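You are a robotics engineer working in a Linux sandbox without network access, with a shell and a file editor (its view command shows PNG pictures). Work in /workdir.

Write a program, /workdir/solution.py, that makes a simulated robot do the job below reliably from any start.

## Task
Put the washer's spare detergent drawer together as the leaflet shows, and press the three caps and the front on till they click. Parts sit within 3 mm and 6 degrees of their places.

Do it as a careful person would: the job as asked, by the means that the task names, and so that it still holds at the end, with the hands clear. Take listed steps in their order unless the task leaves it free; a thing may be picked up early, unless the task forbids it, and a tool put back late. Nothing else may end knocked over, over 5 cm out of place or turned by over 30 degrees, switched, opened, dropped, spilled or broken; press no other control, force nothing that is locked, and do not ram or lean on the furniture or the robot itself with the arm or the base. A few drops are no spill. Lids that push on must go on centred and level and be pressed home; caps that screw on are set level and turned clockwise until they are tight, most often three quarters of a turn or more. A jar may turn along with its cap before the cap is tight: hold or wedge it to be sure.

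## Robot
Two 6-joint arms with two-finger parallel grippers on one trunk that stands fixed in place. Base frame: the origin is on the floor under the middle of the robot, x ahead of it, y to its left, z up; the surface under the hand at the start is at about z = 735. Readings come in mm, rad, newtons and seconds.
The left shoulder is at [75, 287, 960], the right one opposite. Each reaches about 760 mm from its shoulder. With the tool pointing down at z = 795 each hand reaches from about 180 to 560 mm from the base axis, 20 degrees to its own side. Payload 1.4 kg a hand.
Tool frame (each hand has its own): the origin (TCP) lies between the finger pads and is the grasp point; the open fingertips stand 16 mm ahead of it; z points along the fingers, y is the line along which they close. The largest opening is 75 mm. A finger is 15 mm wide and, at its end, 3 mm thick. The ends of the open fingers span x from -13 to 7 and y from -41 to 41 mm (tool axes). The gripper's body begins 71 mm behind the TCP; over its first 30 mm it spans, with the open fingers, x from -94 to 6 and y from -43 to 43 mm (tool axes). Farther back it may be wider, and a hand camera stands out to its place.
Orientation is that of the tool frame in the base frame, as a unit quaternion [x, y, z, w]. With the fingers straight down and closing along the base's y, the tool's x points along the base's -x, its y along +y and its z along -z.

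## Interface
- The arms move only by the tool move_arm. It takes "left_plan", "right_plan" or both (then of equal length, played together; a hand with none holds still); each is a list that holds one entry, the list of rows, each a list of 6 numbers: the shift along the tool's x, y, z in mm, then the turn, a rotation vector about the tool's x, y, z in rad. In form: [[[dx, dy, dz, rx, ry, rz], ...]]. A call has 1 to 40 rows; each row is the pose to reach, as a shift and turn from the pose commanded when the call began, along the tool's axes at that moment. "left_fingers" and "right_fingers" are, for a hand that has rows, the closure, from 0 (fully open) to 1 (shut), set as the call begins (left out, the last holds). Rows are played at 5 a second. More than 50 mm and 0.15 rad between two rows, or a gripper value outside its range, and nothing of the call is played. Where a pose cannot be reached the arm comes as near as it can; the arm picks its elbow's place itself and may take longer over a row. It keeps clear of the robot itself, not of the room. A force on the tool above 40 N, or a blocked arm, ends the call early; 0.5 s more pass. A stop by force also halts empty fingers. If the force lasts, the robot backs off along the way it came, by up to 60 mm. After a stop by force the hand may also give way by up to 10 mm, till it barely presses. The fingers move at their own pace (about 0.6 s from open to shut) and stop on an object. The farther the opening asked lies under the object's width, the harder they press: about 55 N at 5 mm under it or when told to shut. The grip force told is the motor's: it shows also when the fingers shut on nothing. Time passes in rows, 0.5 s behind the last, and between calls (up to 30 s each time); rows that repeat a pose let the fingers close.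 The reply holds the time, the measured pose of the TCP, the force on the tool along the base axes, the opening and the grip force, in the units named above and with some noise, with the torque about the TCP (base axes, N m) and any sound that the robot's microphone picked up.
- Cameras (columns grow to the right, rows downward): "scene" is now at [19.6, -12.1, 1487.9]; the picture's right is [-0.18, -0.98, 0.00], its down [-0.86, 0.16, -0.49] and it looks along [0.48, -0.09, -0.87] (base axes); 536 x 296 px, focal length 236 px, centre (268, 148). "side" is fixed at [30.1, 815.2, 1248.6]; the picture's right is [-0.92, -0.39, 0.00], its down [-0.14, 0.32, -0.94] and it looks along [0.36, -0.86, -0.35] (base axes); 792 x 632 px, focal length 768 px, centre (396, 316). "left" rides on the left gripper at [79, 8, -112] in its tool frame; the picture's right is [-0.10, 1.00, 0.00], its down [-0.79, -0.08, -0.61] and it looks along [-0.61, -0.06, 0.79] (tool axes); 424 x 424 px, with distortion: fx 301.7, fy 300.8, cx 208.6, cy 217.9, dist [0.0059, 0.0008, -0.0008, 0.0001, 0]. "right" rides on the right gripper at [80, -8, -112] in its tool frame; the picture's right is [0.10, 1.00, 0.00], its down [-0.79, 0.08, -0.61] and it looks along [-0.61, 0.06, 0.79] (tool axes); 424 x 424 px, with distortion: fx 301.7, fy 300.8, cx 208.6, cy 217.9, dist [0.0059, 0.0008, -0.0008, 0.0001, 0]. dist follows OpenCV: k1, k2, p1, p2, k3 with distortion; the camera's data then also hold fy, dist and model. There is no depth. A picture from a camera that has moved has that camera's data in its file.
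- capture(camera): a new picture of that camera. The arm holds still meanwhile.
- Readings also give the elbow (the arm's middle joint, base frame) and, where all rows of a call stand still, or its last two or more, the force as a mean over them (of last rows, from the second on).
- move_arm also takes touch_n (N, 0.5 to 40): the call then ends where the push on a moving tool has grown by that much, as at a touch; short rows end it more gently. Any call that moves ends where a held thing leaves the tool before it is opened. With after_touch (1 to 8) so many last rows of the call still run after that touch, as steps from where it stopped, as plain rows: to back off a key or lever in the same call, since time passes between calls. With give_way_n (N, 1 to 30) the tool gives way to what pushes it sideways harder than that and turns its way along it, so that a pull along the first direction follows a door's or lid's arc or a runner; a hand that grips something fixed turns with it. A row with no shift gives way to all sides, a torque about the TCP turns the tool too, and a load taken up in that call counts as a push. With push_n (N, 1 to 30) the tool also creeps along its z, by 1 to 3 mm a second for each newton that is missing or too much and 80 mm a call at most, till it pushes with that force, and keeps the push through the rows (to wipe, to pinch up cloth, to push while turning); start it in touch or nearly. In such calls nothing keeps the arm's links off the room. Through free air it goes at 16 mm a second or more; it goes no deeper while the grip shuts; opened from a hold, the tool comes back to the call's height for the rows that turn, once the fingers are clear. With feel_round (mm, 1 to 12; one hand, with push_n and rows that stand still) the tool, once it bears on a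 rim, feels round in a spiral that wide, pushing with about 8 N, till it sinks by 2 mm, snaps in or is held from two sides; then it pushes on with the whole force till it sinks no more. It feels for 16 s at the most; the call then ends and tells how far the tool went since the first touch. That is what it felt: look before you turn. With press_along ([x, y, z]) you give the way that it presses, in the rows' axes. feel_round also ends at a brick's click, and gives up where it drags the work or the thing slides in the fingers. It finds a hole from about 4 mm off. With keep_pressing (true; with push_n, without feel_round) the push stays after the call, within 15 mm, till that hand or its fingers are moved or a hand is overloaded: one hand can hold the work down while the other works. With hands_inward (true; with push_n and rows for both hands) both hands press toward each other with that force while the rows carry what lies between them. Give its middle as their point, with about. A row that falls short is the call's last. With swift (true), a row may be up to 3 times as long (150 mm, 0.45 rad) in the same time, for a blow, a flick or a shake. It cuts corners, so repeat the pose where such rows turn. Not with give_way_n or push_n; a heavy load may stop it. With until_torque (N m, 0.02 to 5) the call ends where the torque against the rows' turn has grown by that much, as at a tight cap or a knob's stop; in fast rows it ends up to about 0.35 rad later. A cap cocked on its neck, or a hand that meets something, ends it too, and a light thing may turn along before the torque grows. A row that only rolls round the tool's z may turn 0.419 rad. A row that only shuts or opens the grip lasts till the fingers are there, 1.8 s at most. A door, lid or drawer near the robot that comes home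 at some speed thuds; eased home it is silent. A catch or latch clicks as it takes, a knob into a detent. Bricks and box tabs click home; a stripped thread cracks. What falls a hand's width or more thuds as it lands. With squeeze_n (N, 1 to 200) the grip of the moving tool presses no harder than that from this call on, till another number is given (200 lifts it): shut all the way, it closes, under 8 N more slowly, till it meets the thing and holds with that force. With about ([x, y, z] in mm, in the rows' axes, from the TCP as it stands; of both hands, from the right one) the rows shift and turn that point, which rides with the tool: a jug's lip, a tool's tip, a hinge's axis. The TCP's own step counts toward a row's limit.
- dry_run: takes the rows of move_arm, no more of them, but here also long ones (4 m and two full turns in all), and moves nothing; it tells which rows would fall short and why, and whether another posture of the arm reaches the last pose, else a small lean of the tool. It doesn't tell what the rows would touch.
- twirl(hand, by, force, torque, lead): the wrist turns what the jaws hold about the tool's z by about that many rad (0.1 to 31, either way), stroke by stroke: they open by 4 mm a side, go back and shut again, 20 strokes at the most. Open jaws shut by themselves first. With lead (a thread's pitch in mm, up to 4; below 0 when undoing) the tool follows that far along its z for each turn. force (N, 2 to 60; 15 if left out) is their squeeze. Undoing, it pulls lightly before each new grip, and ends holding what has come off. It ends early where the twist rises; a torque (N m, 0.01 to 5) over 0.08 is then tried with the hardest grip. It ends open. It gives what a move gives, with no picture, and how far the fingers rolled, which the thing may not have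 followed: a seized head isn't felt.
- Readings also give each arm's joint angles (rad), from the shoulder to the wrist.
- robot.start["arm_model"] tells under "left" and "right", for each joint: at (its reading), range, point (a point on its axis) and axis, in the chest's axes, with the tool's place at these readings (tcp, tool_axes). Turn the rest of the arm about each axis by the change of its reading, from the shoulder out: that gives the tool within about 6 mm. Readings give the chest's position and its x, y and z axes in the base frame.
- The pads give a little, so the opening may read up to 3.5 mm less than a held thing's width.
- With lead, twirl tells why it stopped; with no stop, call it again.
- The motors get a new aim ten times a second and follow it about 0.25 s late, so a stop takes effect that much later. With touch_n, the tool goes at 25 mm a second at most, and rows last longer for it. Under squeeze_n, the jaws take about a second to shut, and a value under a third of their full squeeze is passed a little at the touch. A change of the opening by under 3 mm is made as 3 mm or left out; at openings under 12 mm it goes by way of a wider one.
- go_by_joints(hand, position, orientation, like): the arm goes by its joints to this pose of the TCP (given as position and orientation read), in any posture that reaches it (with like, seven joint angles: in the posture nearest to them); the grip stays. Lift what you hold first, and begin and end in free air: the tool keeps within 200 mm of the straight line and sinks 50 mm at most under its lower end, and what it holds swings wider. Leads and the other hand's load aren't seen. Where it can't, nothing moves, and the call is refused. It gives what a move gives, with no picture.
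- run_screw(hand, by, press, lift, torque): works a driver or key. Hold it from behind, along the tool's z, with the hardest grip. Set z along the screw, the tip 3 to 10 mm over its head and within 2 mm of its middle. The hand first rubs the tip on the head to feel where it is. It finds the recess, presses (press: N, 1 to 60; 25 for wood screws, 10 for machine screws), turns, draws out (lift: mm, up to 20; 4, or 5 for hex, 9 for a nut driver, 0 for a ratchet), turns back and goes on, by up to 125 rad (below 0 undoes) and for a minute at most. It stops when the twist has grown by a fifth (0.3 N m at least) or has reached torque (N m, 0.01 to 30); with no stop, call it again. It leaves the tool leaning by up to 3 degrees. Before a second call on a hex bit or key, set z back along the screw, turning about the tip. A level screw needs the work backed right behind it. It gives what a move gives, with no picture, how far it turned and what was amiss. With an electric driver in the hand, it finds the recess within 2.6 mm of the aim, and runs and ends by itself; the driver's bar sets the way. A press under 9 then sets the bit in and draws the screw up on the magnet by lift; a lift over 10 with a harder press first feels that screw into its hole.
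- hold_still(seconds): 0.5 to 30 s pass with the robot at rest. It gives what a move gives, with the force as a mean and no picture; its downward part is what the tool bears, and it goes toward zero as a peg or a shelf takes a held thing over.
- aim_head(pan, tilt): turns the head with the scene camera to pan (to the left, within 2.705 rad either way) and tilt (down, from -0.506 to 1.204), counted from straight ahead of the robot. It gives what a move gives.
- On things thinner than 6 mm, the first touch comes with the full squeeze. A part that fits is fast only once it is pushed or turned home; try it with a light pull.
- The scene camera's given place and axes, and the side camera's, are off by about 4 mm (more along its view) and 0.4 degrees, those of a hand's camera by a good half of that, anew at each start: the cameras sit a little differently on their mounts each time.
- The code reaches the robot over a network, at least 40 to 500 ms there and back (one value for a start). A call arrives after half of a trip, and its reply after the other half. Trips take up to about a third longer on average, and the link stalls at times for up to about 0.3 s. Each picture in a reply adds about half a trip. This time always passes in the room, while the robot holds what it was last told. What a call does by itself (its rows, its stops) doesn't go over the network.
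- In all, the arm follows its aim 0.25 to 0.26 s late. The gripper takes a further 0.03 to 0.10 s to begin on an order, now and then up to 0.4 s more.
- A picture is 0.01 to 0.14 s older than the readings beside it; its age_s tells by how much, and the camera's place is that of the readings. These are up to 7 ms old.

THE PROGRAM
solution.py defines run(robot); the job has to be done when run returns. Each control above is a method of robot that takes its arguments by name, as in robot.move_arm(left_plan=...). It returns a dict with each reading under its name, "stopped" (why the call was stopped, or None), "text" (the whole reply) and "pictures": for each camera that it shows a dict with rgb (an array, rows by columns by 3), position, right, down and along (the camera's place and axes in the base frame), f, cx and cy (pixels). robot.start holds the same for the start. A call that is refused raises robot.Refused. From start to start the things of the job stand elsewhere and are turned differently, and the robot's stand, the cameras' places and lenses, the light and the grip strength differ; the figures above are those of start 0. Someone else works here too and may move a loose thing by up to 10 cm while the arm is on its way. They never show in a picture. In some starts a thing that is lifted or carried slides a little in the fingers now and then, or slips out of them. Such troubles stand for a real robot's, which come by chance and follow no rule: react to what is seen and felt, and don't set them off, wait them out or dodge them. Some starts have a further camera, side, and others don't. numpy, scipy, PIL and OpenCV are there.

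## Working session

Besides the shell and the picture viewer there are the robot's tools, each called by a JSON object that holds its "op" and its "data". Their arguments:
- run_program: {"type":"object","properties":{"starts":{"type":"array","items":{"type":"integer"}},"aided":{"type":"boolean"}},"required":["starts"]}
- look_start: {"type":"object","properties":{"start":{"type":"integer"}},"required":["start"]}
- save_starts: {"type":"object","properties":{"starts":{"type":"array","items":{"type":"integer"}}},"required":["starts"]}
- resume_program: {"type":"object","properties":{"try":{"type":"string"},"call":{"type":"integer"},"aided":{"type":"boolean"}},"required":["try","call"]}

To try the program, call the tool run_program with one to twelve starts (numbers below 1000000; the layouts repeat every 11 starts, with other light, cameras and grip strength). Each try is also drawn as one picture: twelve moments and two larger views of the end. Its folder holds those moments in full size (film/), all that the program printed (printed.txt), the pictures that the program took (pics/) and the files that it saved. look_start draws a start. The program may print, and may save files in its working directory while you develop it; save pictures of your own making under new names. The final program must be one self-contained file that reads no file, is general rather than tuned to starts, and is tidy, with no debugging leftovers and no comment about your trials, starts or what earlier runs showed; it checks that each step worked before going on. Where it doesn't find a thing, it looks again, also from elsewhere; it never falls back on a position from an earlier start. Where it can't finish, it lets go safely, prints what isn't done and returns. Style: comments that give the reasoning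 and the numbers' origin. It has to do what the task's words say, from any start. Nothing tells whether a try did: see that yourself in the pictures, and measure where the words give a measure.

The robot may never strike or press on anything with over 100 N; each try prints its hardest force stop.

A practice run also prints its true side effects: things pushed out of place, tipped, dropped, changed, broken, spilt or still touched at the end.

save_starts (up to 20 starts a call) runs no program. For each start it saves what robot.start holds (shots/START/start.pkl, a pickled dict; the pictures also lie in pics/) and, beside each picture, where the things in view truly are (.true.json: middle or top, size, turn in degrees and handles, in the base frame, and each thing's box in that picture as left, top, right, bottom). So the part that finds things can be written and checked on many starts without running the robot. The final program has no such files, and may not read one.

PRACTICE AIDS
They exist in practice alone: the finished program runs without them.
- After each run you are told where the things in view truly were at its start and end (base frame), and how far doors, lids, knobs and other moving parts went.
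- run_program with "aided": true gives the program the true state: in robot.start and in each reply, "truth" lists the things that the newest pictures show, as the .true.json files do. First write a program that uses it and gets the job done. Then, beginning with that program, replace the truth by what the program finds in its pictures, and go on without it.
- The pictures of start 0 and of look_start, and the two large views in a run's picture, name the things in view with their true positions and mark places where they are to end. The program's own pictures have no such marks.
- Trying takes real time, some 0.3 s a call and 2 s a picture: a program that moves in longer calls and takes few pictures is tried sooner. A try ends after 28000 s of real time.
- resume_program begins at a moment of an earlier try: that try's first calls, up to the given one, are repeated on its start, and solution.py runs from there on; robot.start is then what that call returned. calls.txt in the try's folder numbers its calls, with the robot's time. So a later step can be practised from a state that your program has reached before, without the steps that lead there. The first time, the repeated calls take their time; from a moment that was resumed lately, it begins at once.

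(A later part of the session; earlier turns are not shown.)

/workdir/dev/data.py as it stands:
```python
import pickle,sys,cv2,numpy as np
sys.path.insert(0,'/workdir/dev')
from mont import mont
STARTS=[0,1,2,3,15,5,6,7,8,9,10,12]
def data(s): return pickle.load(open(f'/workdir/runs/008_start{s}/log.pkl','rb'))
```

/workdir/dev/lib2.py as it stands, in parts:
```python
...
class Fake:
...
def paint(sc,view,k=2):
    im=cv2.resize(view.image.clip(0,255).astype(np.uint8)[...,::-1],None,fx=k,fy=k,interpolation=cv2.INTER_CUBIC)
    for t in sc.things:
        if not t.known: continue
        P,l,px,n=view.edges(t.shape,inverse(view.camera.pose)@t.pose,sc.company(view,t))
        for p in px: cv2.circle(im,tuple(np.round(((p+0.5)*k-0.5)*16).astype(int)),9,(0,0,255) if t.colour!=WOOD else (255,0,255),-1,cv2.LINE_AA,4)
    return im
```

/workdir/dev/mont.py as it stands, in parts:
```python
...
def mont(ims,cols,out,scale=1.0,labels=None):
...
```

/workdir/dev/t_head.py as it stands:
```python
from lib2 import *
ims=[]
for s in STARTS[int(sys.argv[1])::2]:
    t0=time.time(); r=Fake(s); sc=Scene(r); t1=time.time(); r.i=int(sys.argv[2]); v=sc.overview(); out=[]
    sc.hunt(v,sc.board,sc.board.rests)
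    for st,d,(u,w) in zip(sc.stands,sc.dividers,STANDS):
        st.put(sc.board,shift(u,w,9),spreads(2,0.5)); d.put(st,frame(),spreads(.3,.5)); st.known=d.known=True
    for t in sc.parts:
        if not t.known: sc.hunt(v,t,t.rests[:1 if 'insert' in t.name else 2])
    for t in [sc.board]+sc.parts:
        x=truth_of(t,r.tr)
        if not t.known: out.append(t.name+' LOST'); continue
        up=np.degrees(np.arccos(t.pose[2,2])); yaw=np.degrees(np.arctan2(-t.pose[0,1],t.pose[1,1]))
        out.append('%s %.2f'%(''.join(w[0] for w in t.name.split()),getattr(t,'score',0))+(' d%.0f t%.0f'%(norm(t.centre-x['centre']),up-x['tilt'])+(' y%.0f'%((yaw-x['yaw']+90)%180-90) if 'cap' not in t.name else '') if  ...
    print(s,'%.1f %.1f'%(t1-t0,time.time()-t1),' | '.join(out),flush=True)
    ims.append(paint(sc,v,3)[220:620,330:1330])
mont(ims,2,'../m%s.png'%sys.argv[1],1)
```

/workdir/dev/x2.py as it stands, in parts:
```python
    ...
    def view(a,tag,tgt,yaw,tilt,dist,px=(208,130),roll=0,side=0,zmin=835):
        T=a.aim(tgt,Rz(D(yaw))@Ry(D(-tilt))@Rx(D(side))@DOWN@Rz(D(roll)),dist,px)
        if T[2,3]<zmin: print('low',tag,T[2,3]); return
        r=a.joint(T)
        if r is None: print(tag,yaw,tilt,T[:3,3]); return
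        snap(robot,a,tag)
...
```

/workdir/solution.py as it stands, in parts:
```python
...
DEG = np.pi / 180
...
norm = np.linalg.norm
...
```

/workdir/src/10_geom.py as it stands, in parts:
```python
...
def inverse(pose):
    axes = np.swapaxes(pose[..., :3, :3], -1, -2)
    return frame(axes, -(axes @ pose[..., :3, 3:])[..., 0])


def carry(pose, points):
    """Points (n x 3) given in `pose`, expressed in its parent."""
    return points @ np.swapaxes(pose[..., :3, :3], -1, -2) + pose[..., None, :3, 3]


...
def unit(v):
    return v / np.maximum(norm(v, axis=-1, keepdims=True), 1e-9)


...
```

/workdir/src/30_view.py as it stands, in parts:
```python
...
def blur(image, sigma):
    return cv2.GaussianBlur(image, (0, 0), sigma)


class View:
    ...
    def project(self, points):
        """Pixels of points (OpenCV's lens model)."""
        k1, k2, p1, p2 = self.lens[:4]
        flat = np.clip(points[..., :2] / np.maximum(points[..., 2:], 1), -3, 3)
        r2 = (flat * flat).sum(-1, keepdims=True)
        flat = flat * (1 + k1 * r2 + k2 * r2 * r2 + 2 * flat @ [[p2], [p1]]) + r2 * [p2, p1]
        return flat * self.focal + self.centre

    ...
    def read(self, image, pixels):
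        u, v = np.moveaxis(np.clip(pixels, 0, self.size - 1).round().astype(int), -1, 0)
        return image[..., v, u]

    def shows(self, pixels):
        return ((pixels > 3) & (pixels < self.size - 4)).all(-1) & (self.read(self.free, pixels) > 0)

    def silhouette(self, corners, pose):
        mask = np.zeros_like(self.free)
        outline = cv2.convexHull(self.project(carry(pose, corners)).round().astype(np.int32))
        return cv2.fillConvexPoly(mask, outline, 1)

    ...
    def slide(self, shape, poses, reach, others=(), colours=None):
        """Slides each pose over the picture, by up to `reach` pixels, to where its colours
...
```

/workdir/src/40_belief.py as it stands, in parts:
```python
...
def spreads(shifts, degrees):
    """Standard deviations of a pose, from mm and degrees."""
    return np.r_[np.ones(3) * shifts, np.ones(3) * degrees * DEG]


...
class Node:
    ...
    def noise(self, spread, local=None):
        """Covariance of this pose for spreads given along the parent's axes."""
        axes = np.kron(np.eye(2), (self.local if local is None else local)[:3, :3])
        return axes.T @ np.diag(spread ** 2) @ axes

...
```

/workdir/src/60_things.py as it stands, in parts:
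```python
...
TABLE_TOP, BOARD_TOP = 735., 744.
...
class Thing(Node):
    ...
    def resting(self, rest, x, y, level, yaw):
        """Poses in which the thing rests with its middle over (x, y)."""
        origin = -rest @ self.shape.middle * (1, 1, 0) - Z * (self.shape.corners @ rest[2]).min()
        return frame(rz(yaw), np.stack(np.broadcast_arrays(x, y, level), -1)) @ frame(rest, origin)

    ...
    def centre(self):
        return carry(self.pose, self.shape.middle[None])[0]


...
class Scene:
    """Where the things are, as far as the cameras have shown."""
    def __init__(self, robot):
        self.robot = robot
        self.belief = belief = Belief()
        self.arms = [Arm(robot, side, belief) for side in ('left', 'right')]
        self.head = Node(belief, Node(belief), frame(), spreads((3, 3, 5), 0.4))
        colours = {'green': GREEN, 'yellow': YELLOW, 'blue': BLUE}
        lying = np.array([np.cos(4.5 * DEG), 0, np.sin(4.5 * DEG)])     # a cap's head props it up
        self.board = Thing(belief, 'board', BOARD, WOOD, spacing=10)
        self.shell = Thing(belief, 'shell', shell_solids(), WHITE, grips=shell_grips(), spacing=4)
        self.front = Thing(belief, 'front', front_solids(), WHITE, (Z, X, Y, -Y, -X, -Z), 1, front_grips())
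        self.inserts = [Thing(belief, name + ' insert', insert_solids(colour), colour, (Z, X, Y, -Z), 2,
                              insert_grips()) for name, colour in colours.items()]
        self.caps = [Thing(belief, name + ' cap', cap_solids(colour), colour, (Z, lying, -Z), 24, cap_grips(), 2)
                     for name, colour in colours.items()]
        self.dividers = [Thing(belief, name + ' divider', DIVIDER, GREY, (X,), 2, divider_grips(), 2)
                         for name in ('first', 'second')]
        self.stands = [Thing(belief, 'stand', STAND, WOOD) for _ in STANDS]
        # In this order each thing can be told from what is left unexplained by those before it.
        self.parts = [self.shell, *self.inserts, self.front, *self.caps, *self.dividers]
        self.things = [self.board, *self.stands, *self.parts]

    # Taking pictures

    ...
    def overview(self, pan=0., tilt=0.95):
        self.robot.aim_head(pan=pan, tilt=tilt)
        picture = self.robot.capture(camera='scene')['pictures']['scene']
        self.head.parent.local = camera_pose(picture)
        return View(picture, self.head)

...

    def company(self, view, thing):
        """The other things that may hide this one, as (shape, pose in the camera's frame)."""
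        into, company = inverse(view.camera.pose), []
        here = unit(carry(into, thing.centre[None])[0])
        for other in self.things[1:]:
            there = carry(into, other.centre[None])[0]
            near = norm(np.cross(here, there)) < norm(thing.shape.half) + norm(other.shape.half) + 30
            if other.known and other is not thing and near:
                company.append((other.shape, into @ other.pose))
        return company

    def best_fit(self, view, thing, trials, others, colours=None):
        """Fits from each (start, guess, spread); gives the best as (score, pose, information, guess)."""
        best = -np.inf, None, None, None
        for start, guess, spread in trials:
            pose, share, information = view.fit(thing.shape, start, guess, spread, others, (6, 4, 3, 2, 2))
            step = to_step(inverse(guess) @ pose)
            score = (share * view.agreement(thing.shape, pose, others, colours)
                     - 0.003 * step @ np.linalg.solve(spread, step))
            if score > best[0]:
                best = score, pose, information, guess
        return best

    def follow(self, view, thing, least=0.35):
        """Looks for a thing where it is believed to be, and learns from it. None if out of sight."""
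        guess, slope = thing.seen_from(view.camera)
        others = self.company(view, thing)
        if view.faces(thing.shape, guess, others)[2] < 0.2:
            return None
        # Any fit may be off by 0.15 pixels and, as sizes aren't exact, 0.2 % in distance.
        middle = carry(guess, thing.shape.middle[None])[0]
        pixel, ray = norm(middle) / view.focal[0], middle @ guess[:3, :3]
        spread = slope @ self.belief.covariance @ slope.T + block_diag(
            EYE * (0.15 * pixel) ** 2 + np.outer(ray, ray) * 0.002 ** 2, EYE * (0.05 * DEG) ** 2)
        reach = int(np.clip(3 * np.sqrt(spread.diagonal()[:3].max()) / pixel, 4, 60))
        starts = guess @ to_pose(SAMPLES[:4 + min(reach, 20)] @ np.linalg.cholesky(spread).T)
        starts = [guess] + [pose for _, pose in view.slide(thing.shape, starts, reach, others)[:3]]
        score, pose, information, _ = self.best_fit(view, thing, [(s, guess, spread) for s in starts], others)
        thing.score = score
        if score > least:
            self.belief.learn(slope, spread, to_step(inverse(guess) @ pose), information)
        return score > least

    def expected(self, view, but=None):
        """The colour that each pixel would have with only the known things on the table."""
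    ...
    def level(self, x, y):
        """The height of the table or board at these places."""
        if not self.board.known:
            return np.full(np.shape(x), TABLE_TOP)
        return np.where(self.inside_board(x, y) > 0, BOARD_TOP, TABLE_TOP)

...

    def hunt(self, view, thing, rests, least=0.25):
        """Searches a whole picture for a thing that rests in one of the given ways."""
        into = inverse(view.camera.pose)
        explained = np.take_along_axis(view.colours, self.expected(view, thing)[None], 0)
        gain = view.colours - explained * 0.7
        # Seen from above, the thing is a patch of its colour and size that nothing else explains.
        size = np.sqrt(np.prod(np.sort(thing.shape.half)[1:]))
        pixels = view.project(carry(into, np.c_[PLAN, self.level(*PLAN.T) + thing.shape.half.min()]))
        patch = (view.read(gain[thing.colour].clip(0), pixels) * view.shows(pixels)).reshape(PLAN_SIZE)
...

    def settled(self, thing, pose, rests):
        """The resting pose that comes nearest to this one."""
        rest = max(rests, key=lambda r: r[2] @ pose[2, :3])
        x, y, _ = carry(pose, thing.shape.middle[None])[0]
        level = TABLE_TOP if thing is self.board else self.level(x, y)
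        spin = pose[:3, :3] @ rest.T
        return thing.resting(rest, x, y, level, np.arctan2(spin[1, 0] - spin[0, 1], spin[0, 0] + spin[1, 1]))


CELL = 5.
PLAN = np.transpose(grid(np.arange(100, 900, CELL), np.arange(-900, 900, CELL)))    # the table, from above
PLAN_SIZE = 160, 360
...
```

View /workdir/m0.png

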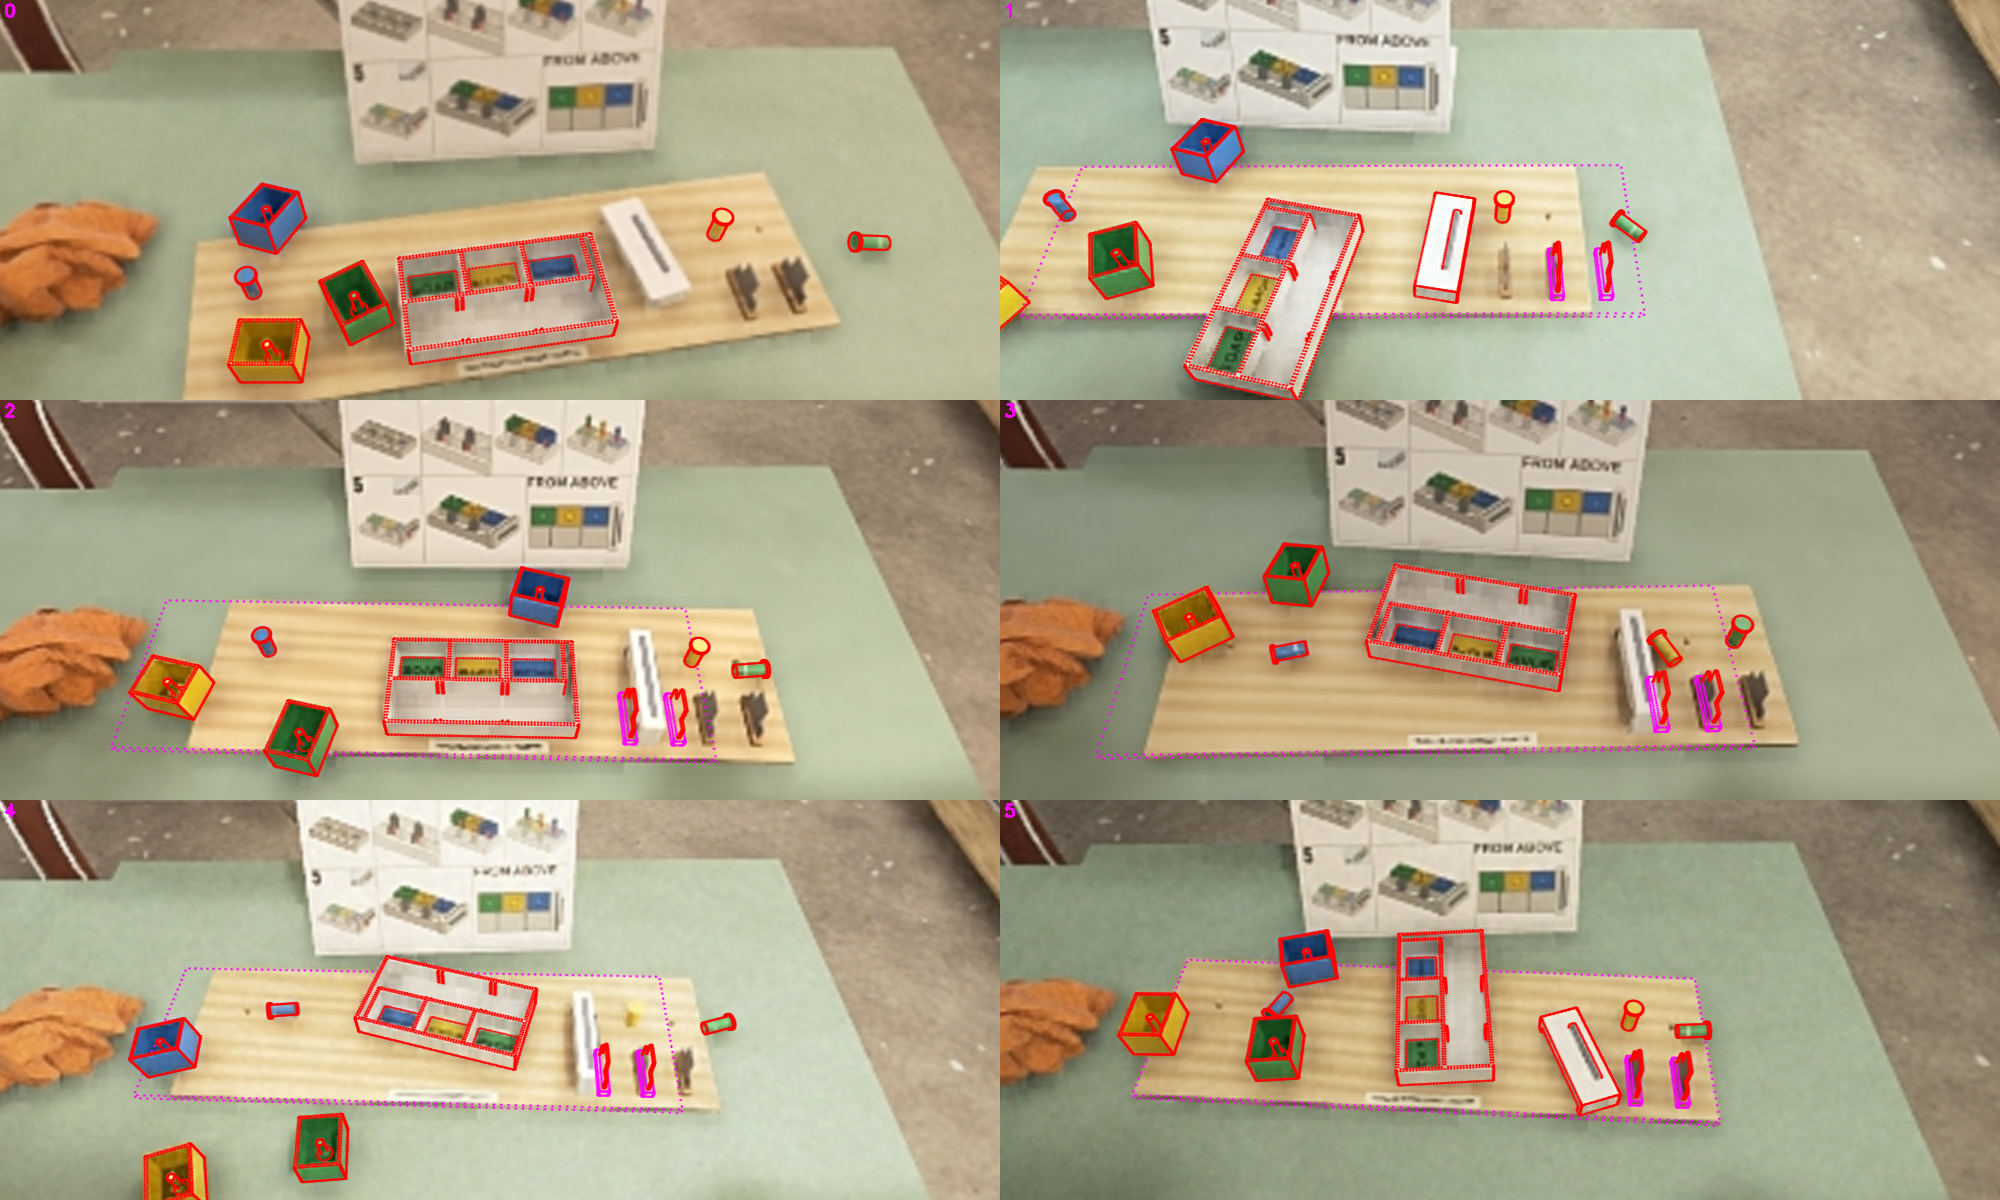

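```bash
cd /workdir/dev; export OMP_NUM_THREADS=1; cat > t_col.py <<'EOF'
from lib2 import *
C=np.array([(150,200,150),(40,120,200),(255,255,255),(128,128,128),(0,255,0),(0,255,255),(255,80,0)],np.float32)
ims=[]
for s in (8,0,9,5,6,1):
    r=Fake(s); sc=Scene(r); v=sc.overview()
    ims.append(np.tensordot(v.colours,C,(0,0)).astype(np.uint8)[20:260])
    t=[t for t in r.tr if 'yellow siphon' in t['name']][0]
    if s==8:
        p=v.project(carry(inverse(v.camera.pose),np.array([t['centre']])))[0].astype(int); l=np.log(v.image[p[1]-10:p[1]+10,p[0]-10:p[0]+10]+20); b=l[...,2]-l[...,1]; y,x=np.unravel_index(b.argmin(),b.shape)
        print(b[y-4:y+5,x-4:x+5]); print((l[...,0]-l[...,1])[y-4:y+5,x-4:x+5]); print(l[y-4:y+5,x-4:x+5,1])
mont(ims,2,'../m.png',1.7)
EOF
python t_col.py
```

```text
[[-0.22 -0.24 -0.26 -0.28 -0.31 -0.33 -0.31 -0.29 -0.24]
 [-0.21 -0.23 -0.27 -0.31 -0.34 -0.35 -0.34 -0.31 -0.25]
 [-0.21 -0.24 -0.31 -0.4  -0.41 -0.4  -0.38 -0.32 -0.24]
 [-0.24 -0.27 -0.35 -0.55 -0.7  -0.59 -0.49 -0.35 -0.24]
 [-0.27 -0.3  -0.4  -0.71 -0.9  -0.79 -0.57 -0.36 -0.25]
 [-0.25 -0.29 -0.42 -0.75 -0.89 -0.73 -0.52 -0.32 -0.22]
 [-0.22 -0.26 -0.41 -0.65 -0.76 -0.58 -0.4  -0.25 -0.19]
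 [-0.22 -0.25 -0.34 -0.55 -0.57 -0.47 -0.32 -0.21 -0.16]
 [-0.22 -0.24 -0.27 -0.31 -0.34 -0.33 -0.27 -0.21 -0.18]]
[[0.07 0.07 0.07 0.06 0.04 0.04 0.04 0.04 0.05]
 [0.07 0.08 0.08 0.07 0.05 0.04 0.05 0.04 0.05]
 [0.07 0.08 0.1  0.11 0.06 0.04 0.04 0.04 0.05]
 [0.08 0.1  0.12 0.16 0.15 0.1  0.07 0.07 0.06]
 [0.1  0.12 0.14 0.19 0.2  0.15 0.11 0.09 0.08]
 [0.09 0.11 0.15 0.21 0.2  0.15 0.11 0.09 0.08]
 [0.08 0.09 0.14 0.2  0.18 0.13 0.09 0.07 0.06]
 [0.08 0.09 0.12 0.17 0.15 0.11 0.08 0.07 0.06]
 [0.1  0.09 0.1  0.11 0.1  0.08 0.08 0.07 0.06]]
[[5.47 5.44 5.45 5.52 5.55 5.55 5.55 5.56 5.53]
 [5.5  5.46 5.46 5.5  5.56 5.56 5.56 5.56 5.54]
 [5.48 5.44 5.4  5.39 5.52 5.57 5.57 5.57 5.56]
 [5.46 5.43 5.42 5.26 5.27 5.44 5.49 5.52 5.52]
 [5.4  5.38 5.36 5.19 5.2  5.32 5.42 5.47 5.48]
 [5.42 5.4  5.32 5.15 5.21 5.35 5.42 5.48 5.47]
 [5.48 5.47 5.3  5.18 5.23 5.4  5.47 5.52 5.52]
 [5.48 5.47 5.37 5.18 5.27 5.38 5.47 5.51 5.51]
 [5.45 5.46 5.44 5.42 5.44 5.46 5.47 5.48 5.5 ]]
```

View /workdir/m.png

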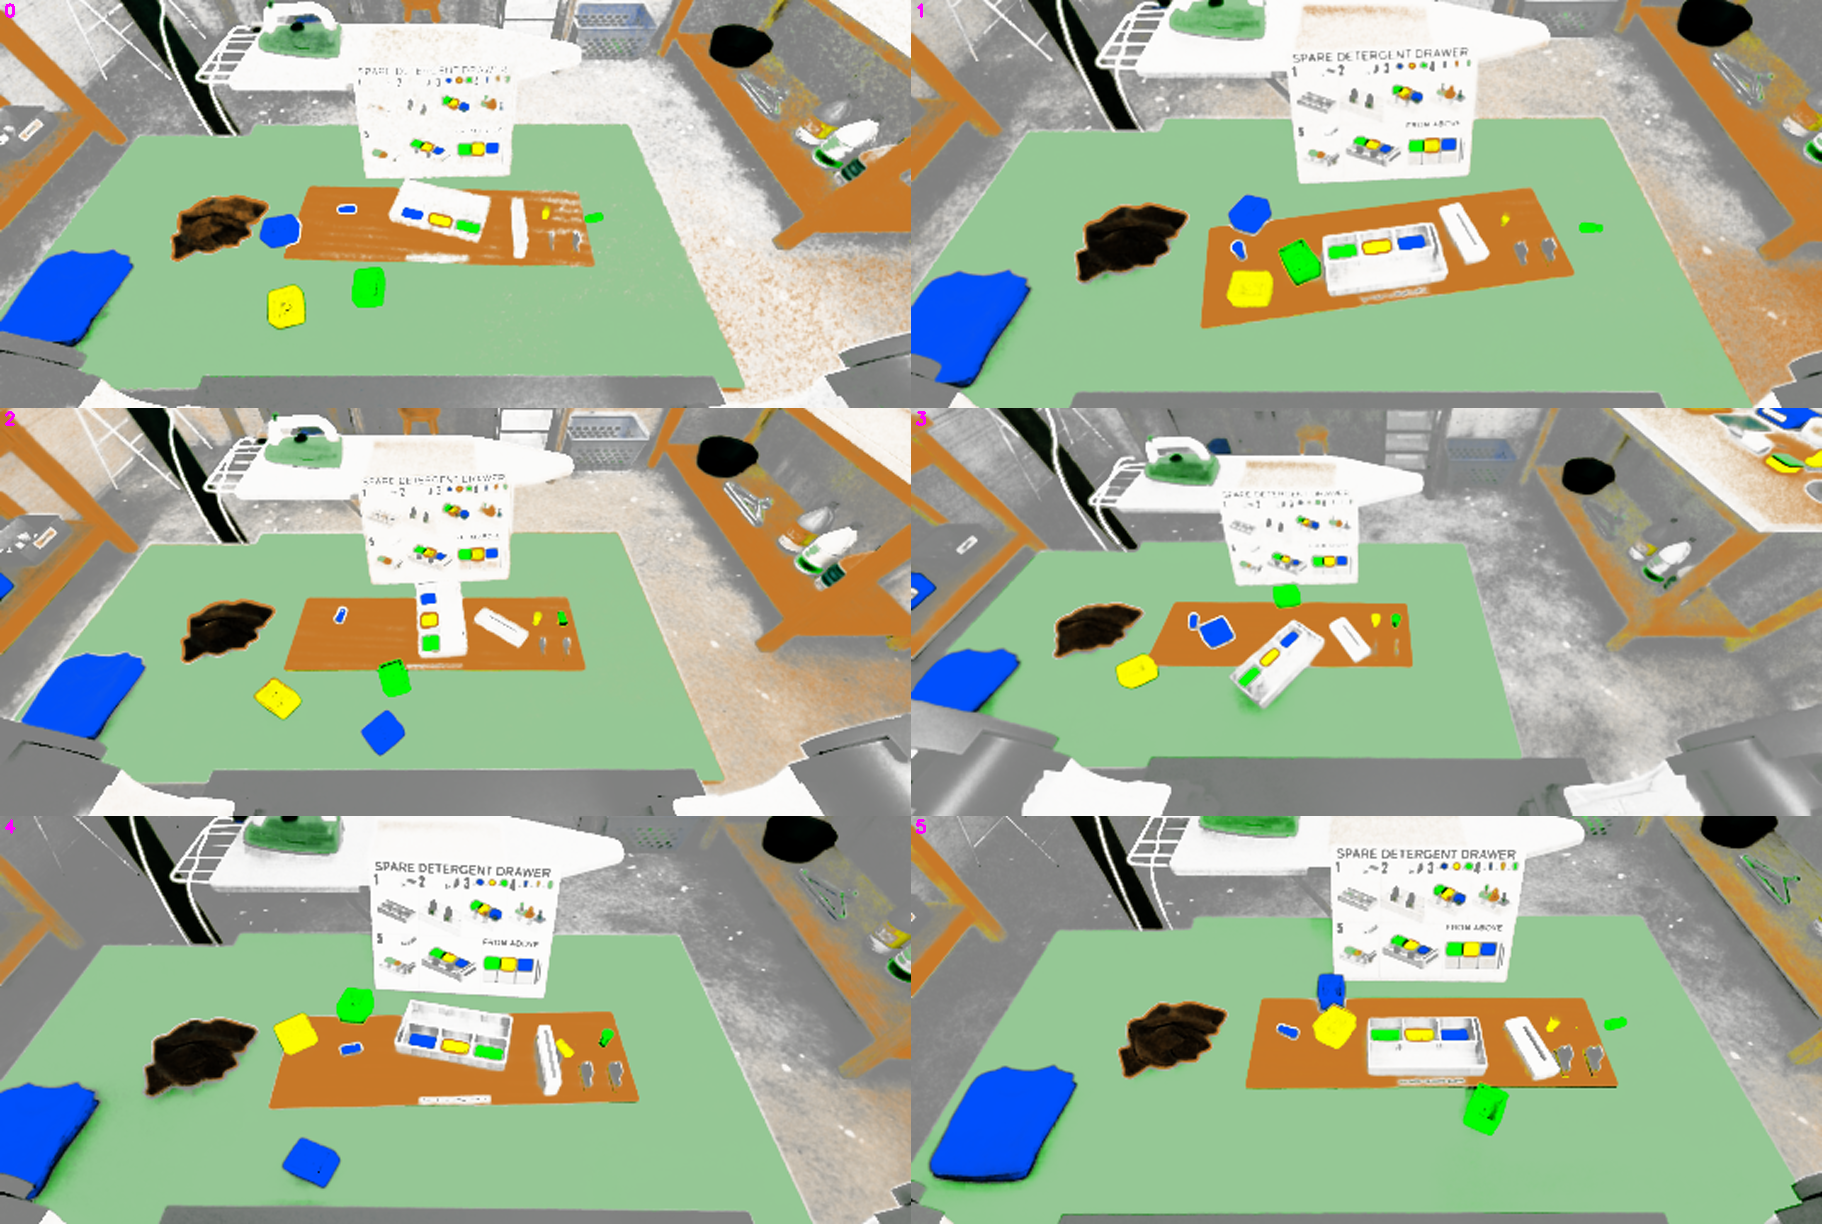

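```bash
cd /workdir; python - <<'EOF'
s=open('/workdir/src/60_things.py').read()
a=s.index('    def hunt(self'); b=s.index('    def settled(self')
s=s[:a]+'''    def from_above(self, view, image, height):
        """A picture's values at the cells of PLAN, taken at this height."""
        pixels = view.project(carry(inverse(view.camera.pose), np.c_[PLAN, np.ones(len(PLAN)) * height]))
        return (view.read(image, pixels) * view.shows(pixels)).reshape(PLAN_SIZE).astype(np.float32)

    def hunt(self, view, thing, rests, least=0.2):
        """Searches a whole picture for a thing that rests in one of the given ways."""
        colours = view.colours * (1 - 0.8 * np.moveaxis(ALIKE[self.expected(view, thing)], -1, 0))
        # Seen from above, the thing is a patch of its colour and size that nothing else explains.
        size = np.sqrt(np.prod(np.sort(thing.shape.half)[1:]))
        patch = self.from_above(view, colours[thing.colour], self.level(*PLAN.T) + thing.shape.half.min())
        patch = blur(patch * self.top, 0.6 * size / CELL) - blur(patch * self.top, 1.5 * size / CELL)
        yaws = np.arange(-120, -59, 4) if thing is self.board else np.arange(0, 360, 15 if size < 80 else 7.5)
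        best = least, None
        for _ in range(4):
            if patch.max() < 0.01 or best[0] > 0.55:
                break
            x, y = PLAN[patch.argmax()]
            patch.flat[norm(PLAN - (x, y), axis=1) < 1.3 * size] = 0
            poses = [thing.resting(rest, x, y, self.level(x, y), yaw * DEG) for rest in rests for yaw in yaws
                     if abs(rest[2, 2]) < 0.9 or yaw < 360 / len(thing.symmetries)]
            best = max(best, self.try_poses(view, thing, poses, 0.7 * size + 12, colours), key=lambda b: b[0])
        thing.known, thing.score = best[1] is not None, best[0]
        if thing.known:
            thing.put(None, self.settled(thing, best[1]), self.doubt(thing, 8, 5))
            self.follow(view, thing, 0.)
        return thing.known

    def try_poses(self, view, thing, poses, reach, colours=None):
        """The best fit within `reach` mm of any of these resting poses, as (score, pose)."""
        camera = view.camera.pose
        others = self.company(view, thing, poses[0])
        reach = int(reach * view.focal[0] / norm(poses[0][:3, 3] - camera[:3, 3]))
        # Sliding ignores perspective, so the best poses are set down anew and slid again.
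        for keep in 8, 6, 4:
            found = view.slide(thing.shape, inverse(camera) @ poses, reach, others, colours)[:keep]
            poses = np.reshape([self.settled(thing, camera @ pose) for _, pose in found], (-1, 4, 4))
            reach = reach // 2 + 2
        spread = self.doubt(thing, 30, 20) + spreads(2, 0.3)
        trials = [(pose, pose, thing.noise(spread, camera @ pose)) for pose in inverse(camera) @ poses]
        score, pose, _ = self.best_fit(view, thing, trials, others, colours)
        return score, None if pose is None else camera @ pose

    def doubt(self, thing, across, yaw):
        """Spreads of a resting pose. Small things may be propped on the board's 9 mm edge."""
        height, tilt = (0.4, 0.15) if thing in (self.board, self.shell) else (3, 5)
        return spreads((across, across, height), (tilt, tilt, yaw))

    def map_table(self, view):
        """Notes where the table's top is: the outline of the largest patch of its colour."""
        bare = self.from_above(view, view.colours[TABLE], TABLE_TOP) > 0.5
        _, patches, sizes, _ = cv2.connectedComponentsWithStats(bare.astype(np.uint8))
        cells = np.argwhere(patches == 1 + sizes[1:, cv2.CC_STAT_AREA].argmax())[:, ::-1]
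        top = cv2.fillConvexPoly(np.zeros(PLAN_SIZE, np.uint8), cv2.convexHull(cells), 1)
        # Beyond x = 700 nothing is in reach, and there the leaflet's pictures would mislead.
        self.top = cv2.erode(top, np.ones((3, 3))) * (PLAN[:, 0] < 700).reshape(PLAN_SIZE)

    def map_obstacles(self, view):
        """Notes how far each place is from anything that is neither bare table nor a known thing."""
        into = inverse(view.camera.pose)
        known = sum(view.silhouette(t.shape.corners, into @ t.pose) for t in self.things if t.known)
        # The table looks green where it is in deep shadow.
        harmless = view.colours[TABLE] + view.colours[GREEN] + cv2.dilate(known, np.ones((5, 5)))
        foreign = (self.from_above(view, harmless, TABLE_TOP) < 0.5).astype(np.uint8)
        foreign = cv2.morphologyEx(foreign, cv2.MORPH_OPEN, np.ones((5, 5)))
        self.room = cv2.distanceTransform(1 - foreign, cv2.DIST_L2, 5) * CELL

'''+s[b:]
s=s.replace('''    def settled(self, thing, pose, rests):''','''    def settled(self, thing, pose):''').replace("rest = max(rests, key=lambda r: r[2] @ pose[2, :3])","rest = max(thing.rests, key=lambda r: r[2] @ pose[2, :3])")
s=s.replace('''    def company(self, view, thing):
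        """The other things that may hide this one, as (shape, pose in the camera's frame)."""
        into, company = inverse(view.camera.pose), []
        here = unit(carry(into, thing.centre[None])[0])''','''    def company(self, view, thing, pose):
        """The things that may hide this one at `pose`, as (shape, pose in the camera's frame)."""
        into, company = inverse(view.camera.pose), []
        here = unit(carry(into @ pose, thing.shape.middle[None])[0])''')
s=s.replace("others = self.company(view, thing)\n        if view.faces","others = self.company(view, thing, thing.pose)\n        if view.faces")
s=s.replace('''gives the best as (score, pose, information, guess)."""
        best = -np.inf, None, None, None''','''gives the best as (score, pose, information)."""
        best = -np.inf, None, None''').replace("best = score, pose, information, guess","best = score, pose, information").replace("score, pose, information, _ = self.best_fit","score, pose, information = self.best_fit")
s=s.replace('''        self.things = [self.board, *self.stands, *self.parts]
''','''        self.things = [self.board, *self.stands, *self.parts]
        self.top = self.room = None     # maps over PLAN
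''')
open('/workdir/src/60_things.py','w').write(s)
EOF
cd dev; sed -i 's/sc.company(view,t)/sc.company(view,t,t.pose)/' lib2.py
sed -i 's/^    sc.hunt(v,sc.board,sc.board.rests)/    sc.map_table(v); sc.hunt(v,sc.board,sc.board.rests)/; s/^    ims.append(paint.*/    sc.map_obstacles(v); ims.append(paint(sc,v,3)[220:620,330:1330]); ims[-1][:160,:360]=np.minimum(sc.room[::-1,::-1,None]*4,255)/' t_head.py
export OMP_NUM_THREADS=1; python t_head.py 0 0 & python t_head.py 1 0; wait
```

```text
1 0.5 2.4 b 0.56 | s 0.72 d4 t0 y0 | gi 0.81 d6 t1 y1 | yi 0.84 d6 t2 y-0 | bi 0.71 d5 t5 y0 | f 0.78 d6 t-1 y7 | gc 0.83 d6 t-0 | yc 0.53 d8 t0 | bc 0.59 d4 t-1 | fd 0.00 d7 t0 y0 | sd 0.00 d7 t0 y0
0 0.5 2.8 b 0.53 | s 0.71 d2 t0 y-0 | gi 0.70 d4 t4 y-3 | yi 0.82 d3 t1 y-1 | bi 0.83 d15 t1 y1 | f 0.62 d1 t-0 y7 | gc 0.76 d1 t-0 | yc 0.32 d4 t0 | bc 0.61 d4 t1 | fd 0.00 d0 t0 y-0 | sd 0.00 d1 t0 y-0
3 0.3 2.7 b 0.53 | s 0.69 d3 t0 y-1 | gi 0.78 d16 t4 y1 | yi 0.80 d5 t1 y-1 | bi 0.82 d17 t5 y-7 | f 0.56 d281 t96 y80 | gc 0.71 d3 t1 | yc 0.33 d3 t1 | bc 0.62 d5 t1 | fd 0.00 d1 t0 y-1 | sd 0.00 d2 t0 y-1
2 0.3 2.6 b 0.50 | s 0.74 d12 t0 y-0 | gi 0.82 d14 t3 y0 | yi 0.87 d14 t2 y-0 | bi 0.86 d23 t-3 y-0 | f 0.77 d12 t4 y30 | gc 0.70 d9 t0 | yc 0.71 d12 t2 | bc 0.78 d27 t87 | fd 0.00 d9 t0 y0 | sd 0.00 d9 t0 y0
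5 0.4 2.5 b 0.51 | s 0.64 d3 t0 y-1 | gi 0.77 d18 t-4 y-2 | yi 0.79 d14 t-2 y-1 | bi 0.79 d8 t4 y2 | f 0.71 d3 t-2 y37 | gc 0.63 d3 t1 | yc 0.69 d5 t1 | bc 0.65 d8 t0 | fd 0.00 d3 t0 y-0 | sd 0.00 d3 t0 y-0
15 0.4 3.1 b 0.58 | s 0.72 d2 t0 y-0 | gi 0.79 d3 t1 y0 | yi 0.84 d7 t-3 y1 | bi 0.83 d12 t4 y4 | f 0.55 d278 t95 y87 | gc 0.66 d3 t-2 | yc 0.70 d1 t2 | bc 0.71 d3 t1 | fd 0.00 d3 t0 y-0 | sd 0.00 d3 t0 y-0
7 0.4 3.2 b 0.56 | s 0.61 d1 t0 y-0 | gi 0.78 d4 t3 y0 | yi 0.85 d4 t3 y1 | bi 0.81 d4 t3 y0 | f 0.55 d5 t6 y-1 | gc 0.87 d4 t1 | yc 0.81 d2 t1 | bc 0.58 d3 t-1 | fd 0.00 d1 t0 y-1 | sd 0.00 d2 t0 y-1
6 0.4 2.5 b 0.55 | s 0.65 d5 t0 y-1 | gi 0.79 d12 t-1 y-1 | yi 0.85 d6 t2 y-3 | bi 0.82 d2 t1 y-1 | f 0.69 d6 t0 y-1 | gc 0.66 d7 t0 | yc 0.59 d6 t0 | bc 0.69 d2 t-1 | fd 0.00 d6 t0 y-1 | sd 0.00 d6 t0 y-1
9 0.3 2.5 b 0.68 | s 0.72 d7 t0 y-0 | gi 0.77 d11 t-4 y0 | yi 0.84 d7 t2 y0 | bi 0.83 d6 t1 y-0 | f 0.64 d7 t0 y1 | gc 0.52 d5 t0 | yc 0.60 d8 t1 | bc 0.58 d564 t-1 | fd 0.00 d5 t0 y-0 | sd 0.00 d5 t0 y-0
8 0.3 2.6 b 0.59 | s 0.68 d6 t0 y-0 | gi 0.80 d6 t1 y0 | yi 0.83 d6 t2 y-0 | bi 0.88 d10 t-0 y-0 | f 0.59 d4 t8 y-1 | gc 0.80 d7 t1 | yc 0.42 d5 t1 | bc 0.66 d6 t-1 | fd 0.00 d7 t0 y0 | sd 0.00 d7 t0 y0
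10 0.3 2.5 b 0.56 | s 0.72 d7 t0 y0 | gi 0.77 d6 t2 y1 | yi 0.85 d17 t1 y0 | bi 0.84 d7 t3 y-0 | f 0.77 d6 t-0 y-4 | gc 0.77 d7 t0 | yc 0.85 d9 t1 | bc 0.60 d8 t0 | fd 0.00 d6 t0 y-0 | sd 0.00 d7 t0 y-0
12 0.3 2.8 b 0.57 | s 0.75 d4 t0 y1 | gi 0.82 d4 t1 y1 | yi 0.82 d4 t3 y-1 | bi 0.67 d5 t2 y0 | f 0.74 d4 t-1 y8 | gc 0.80 d3 t0 | yc 0.45 d3 t0 | bc 0.67 d4 t-1 | fd 0.00 d3 t0 y0 | sd 0.00 d3 t0 y0
```

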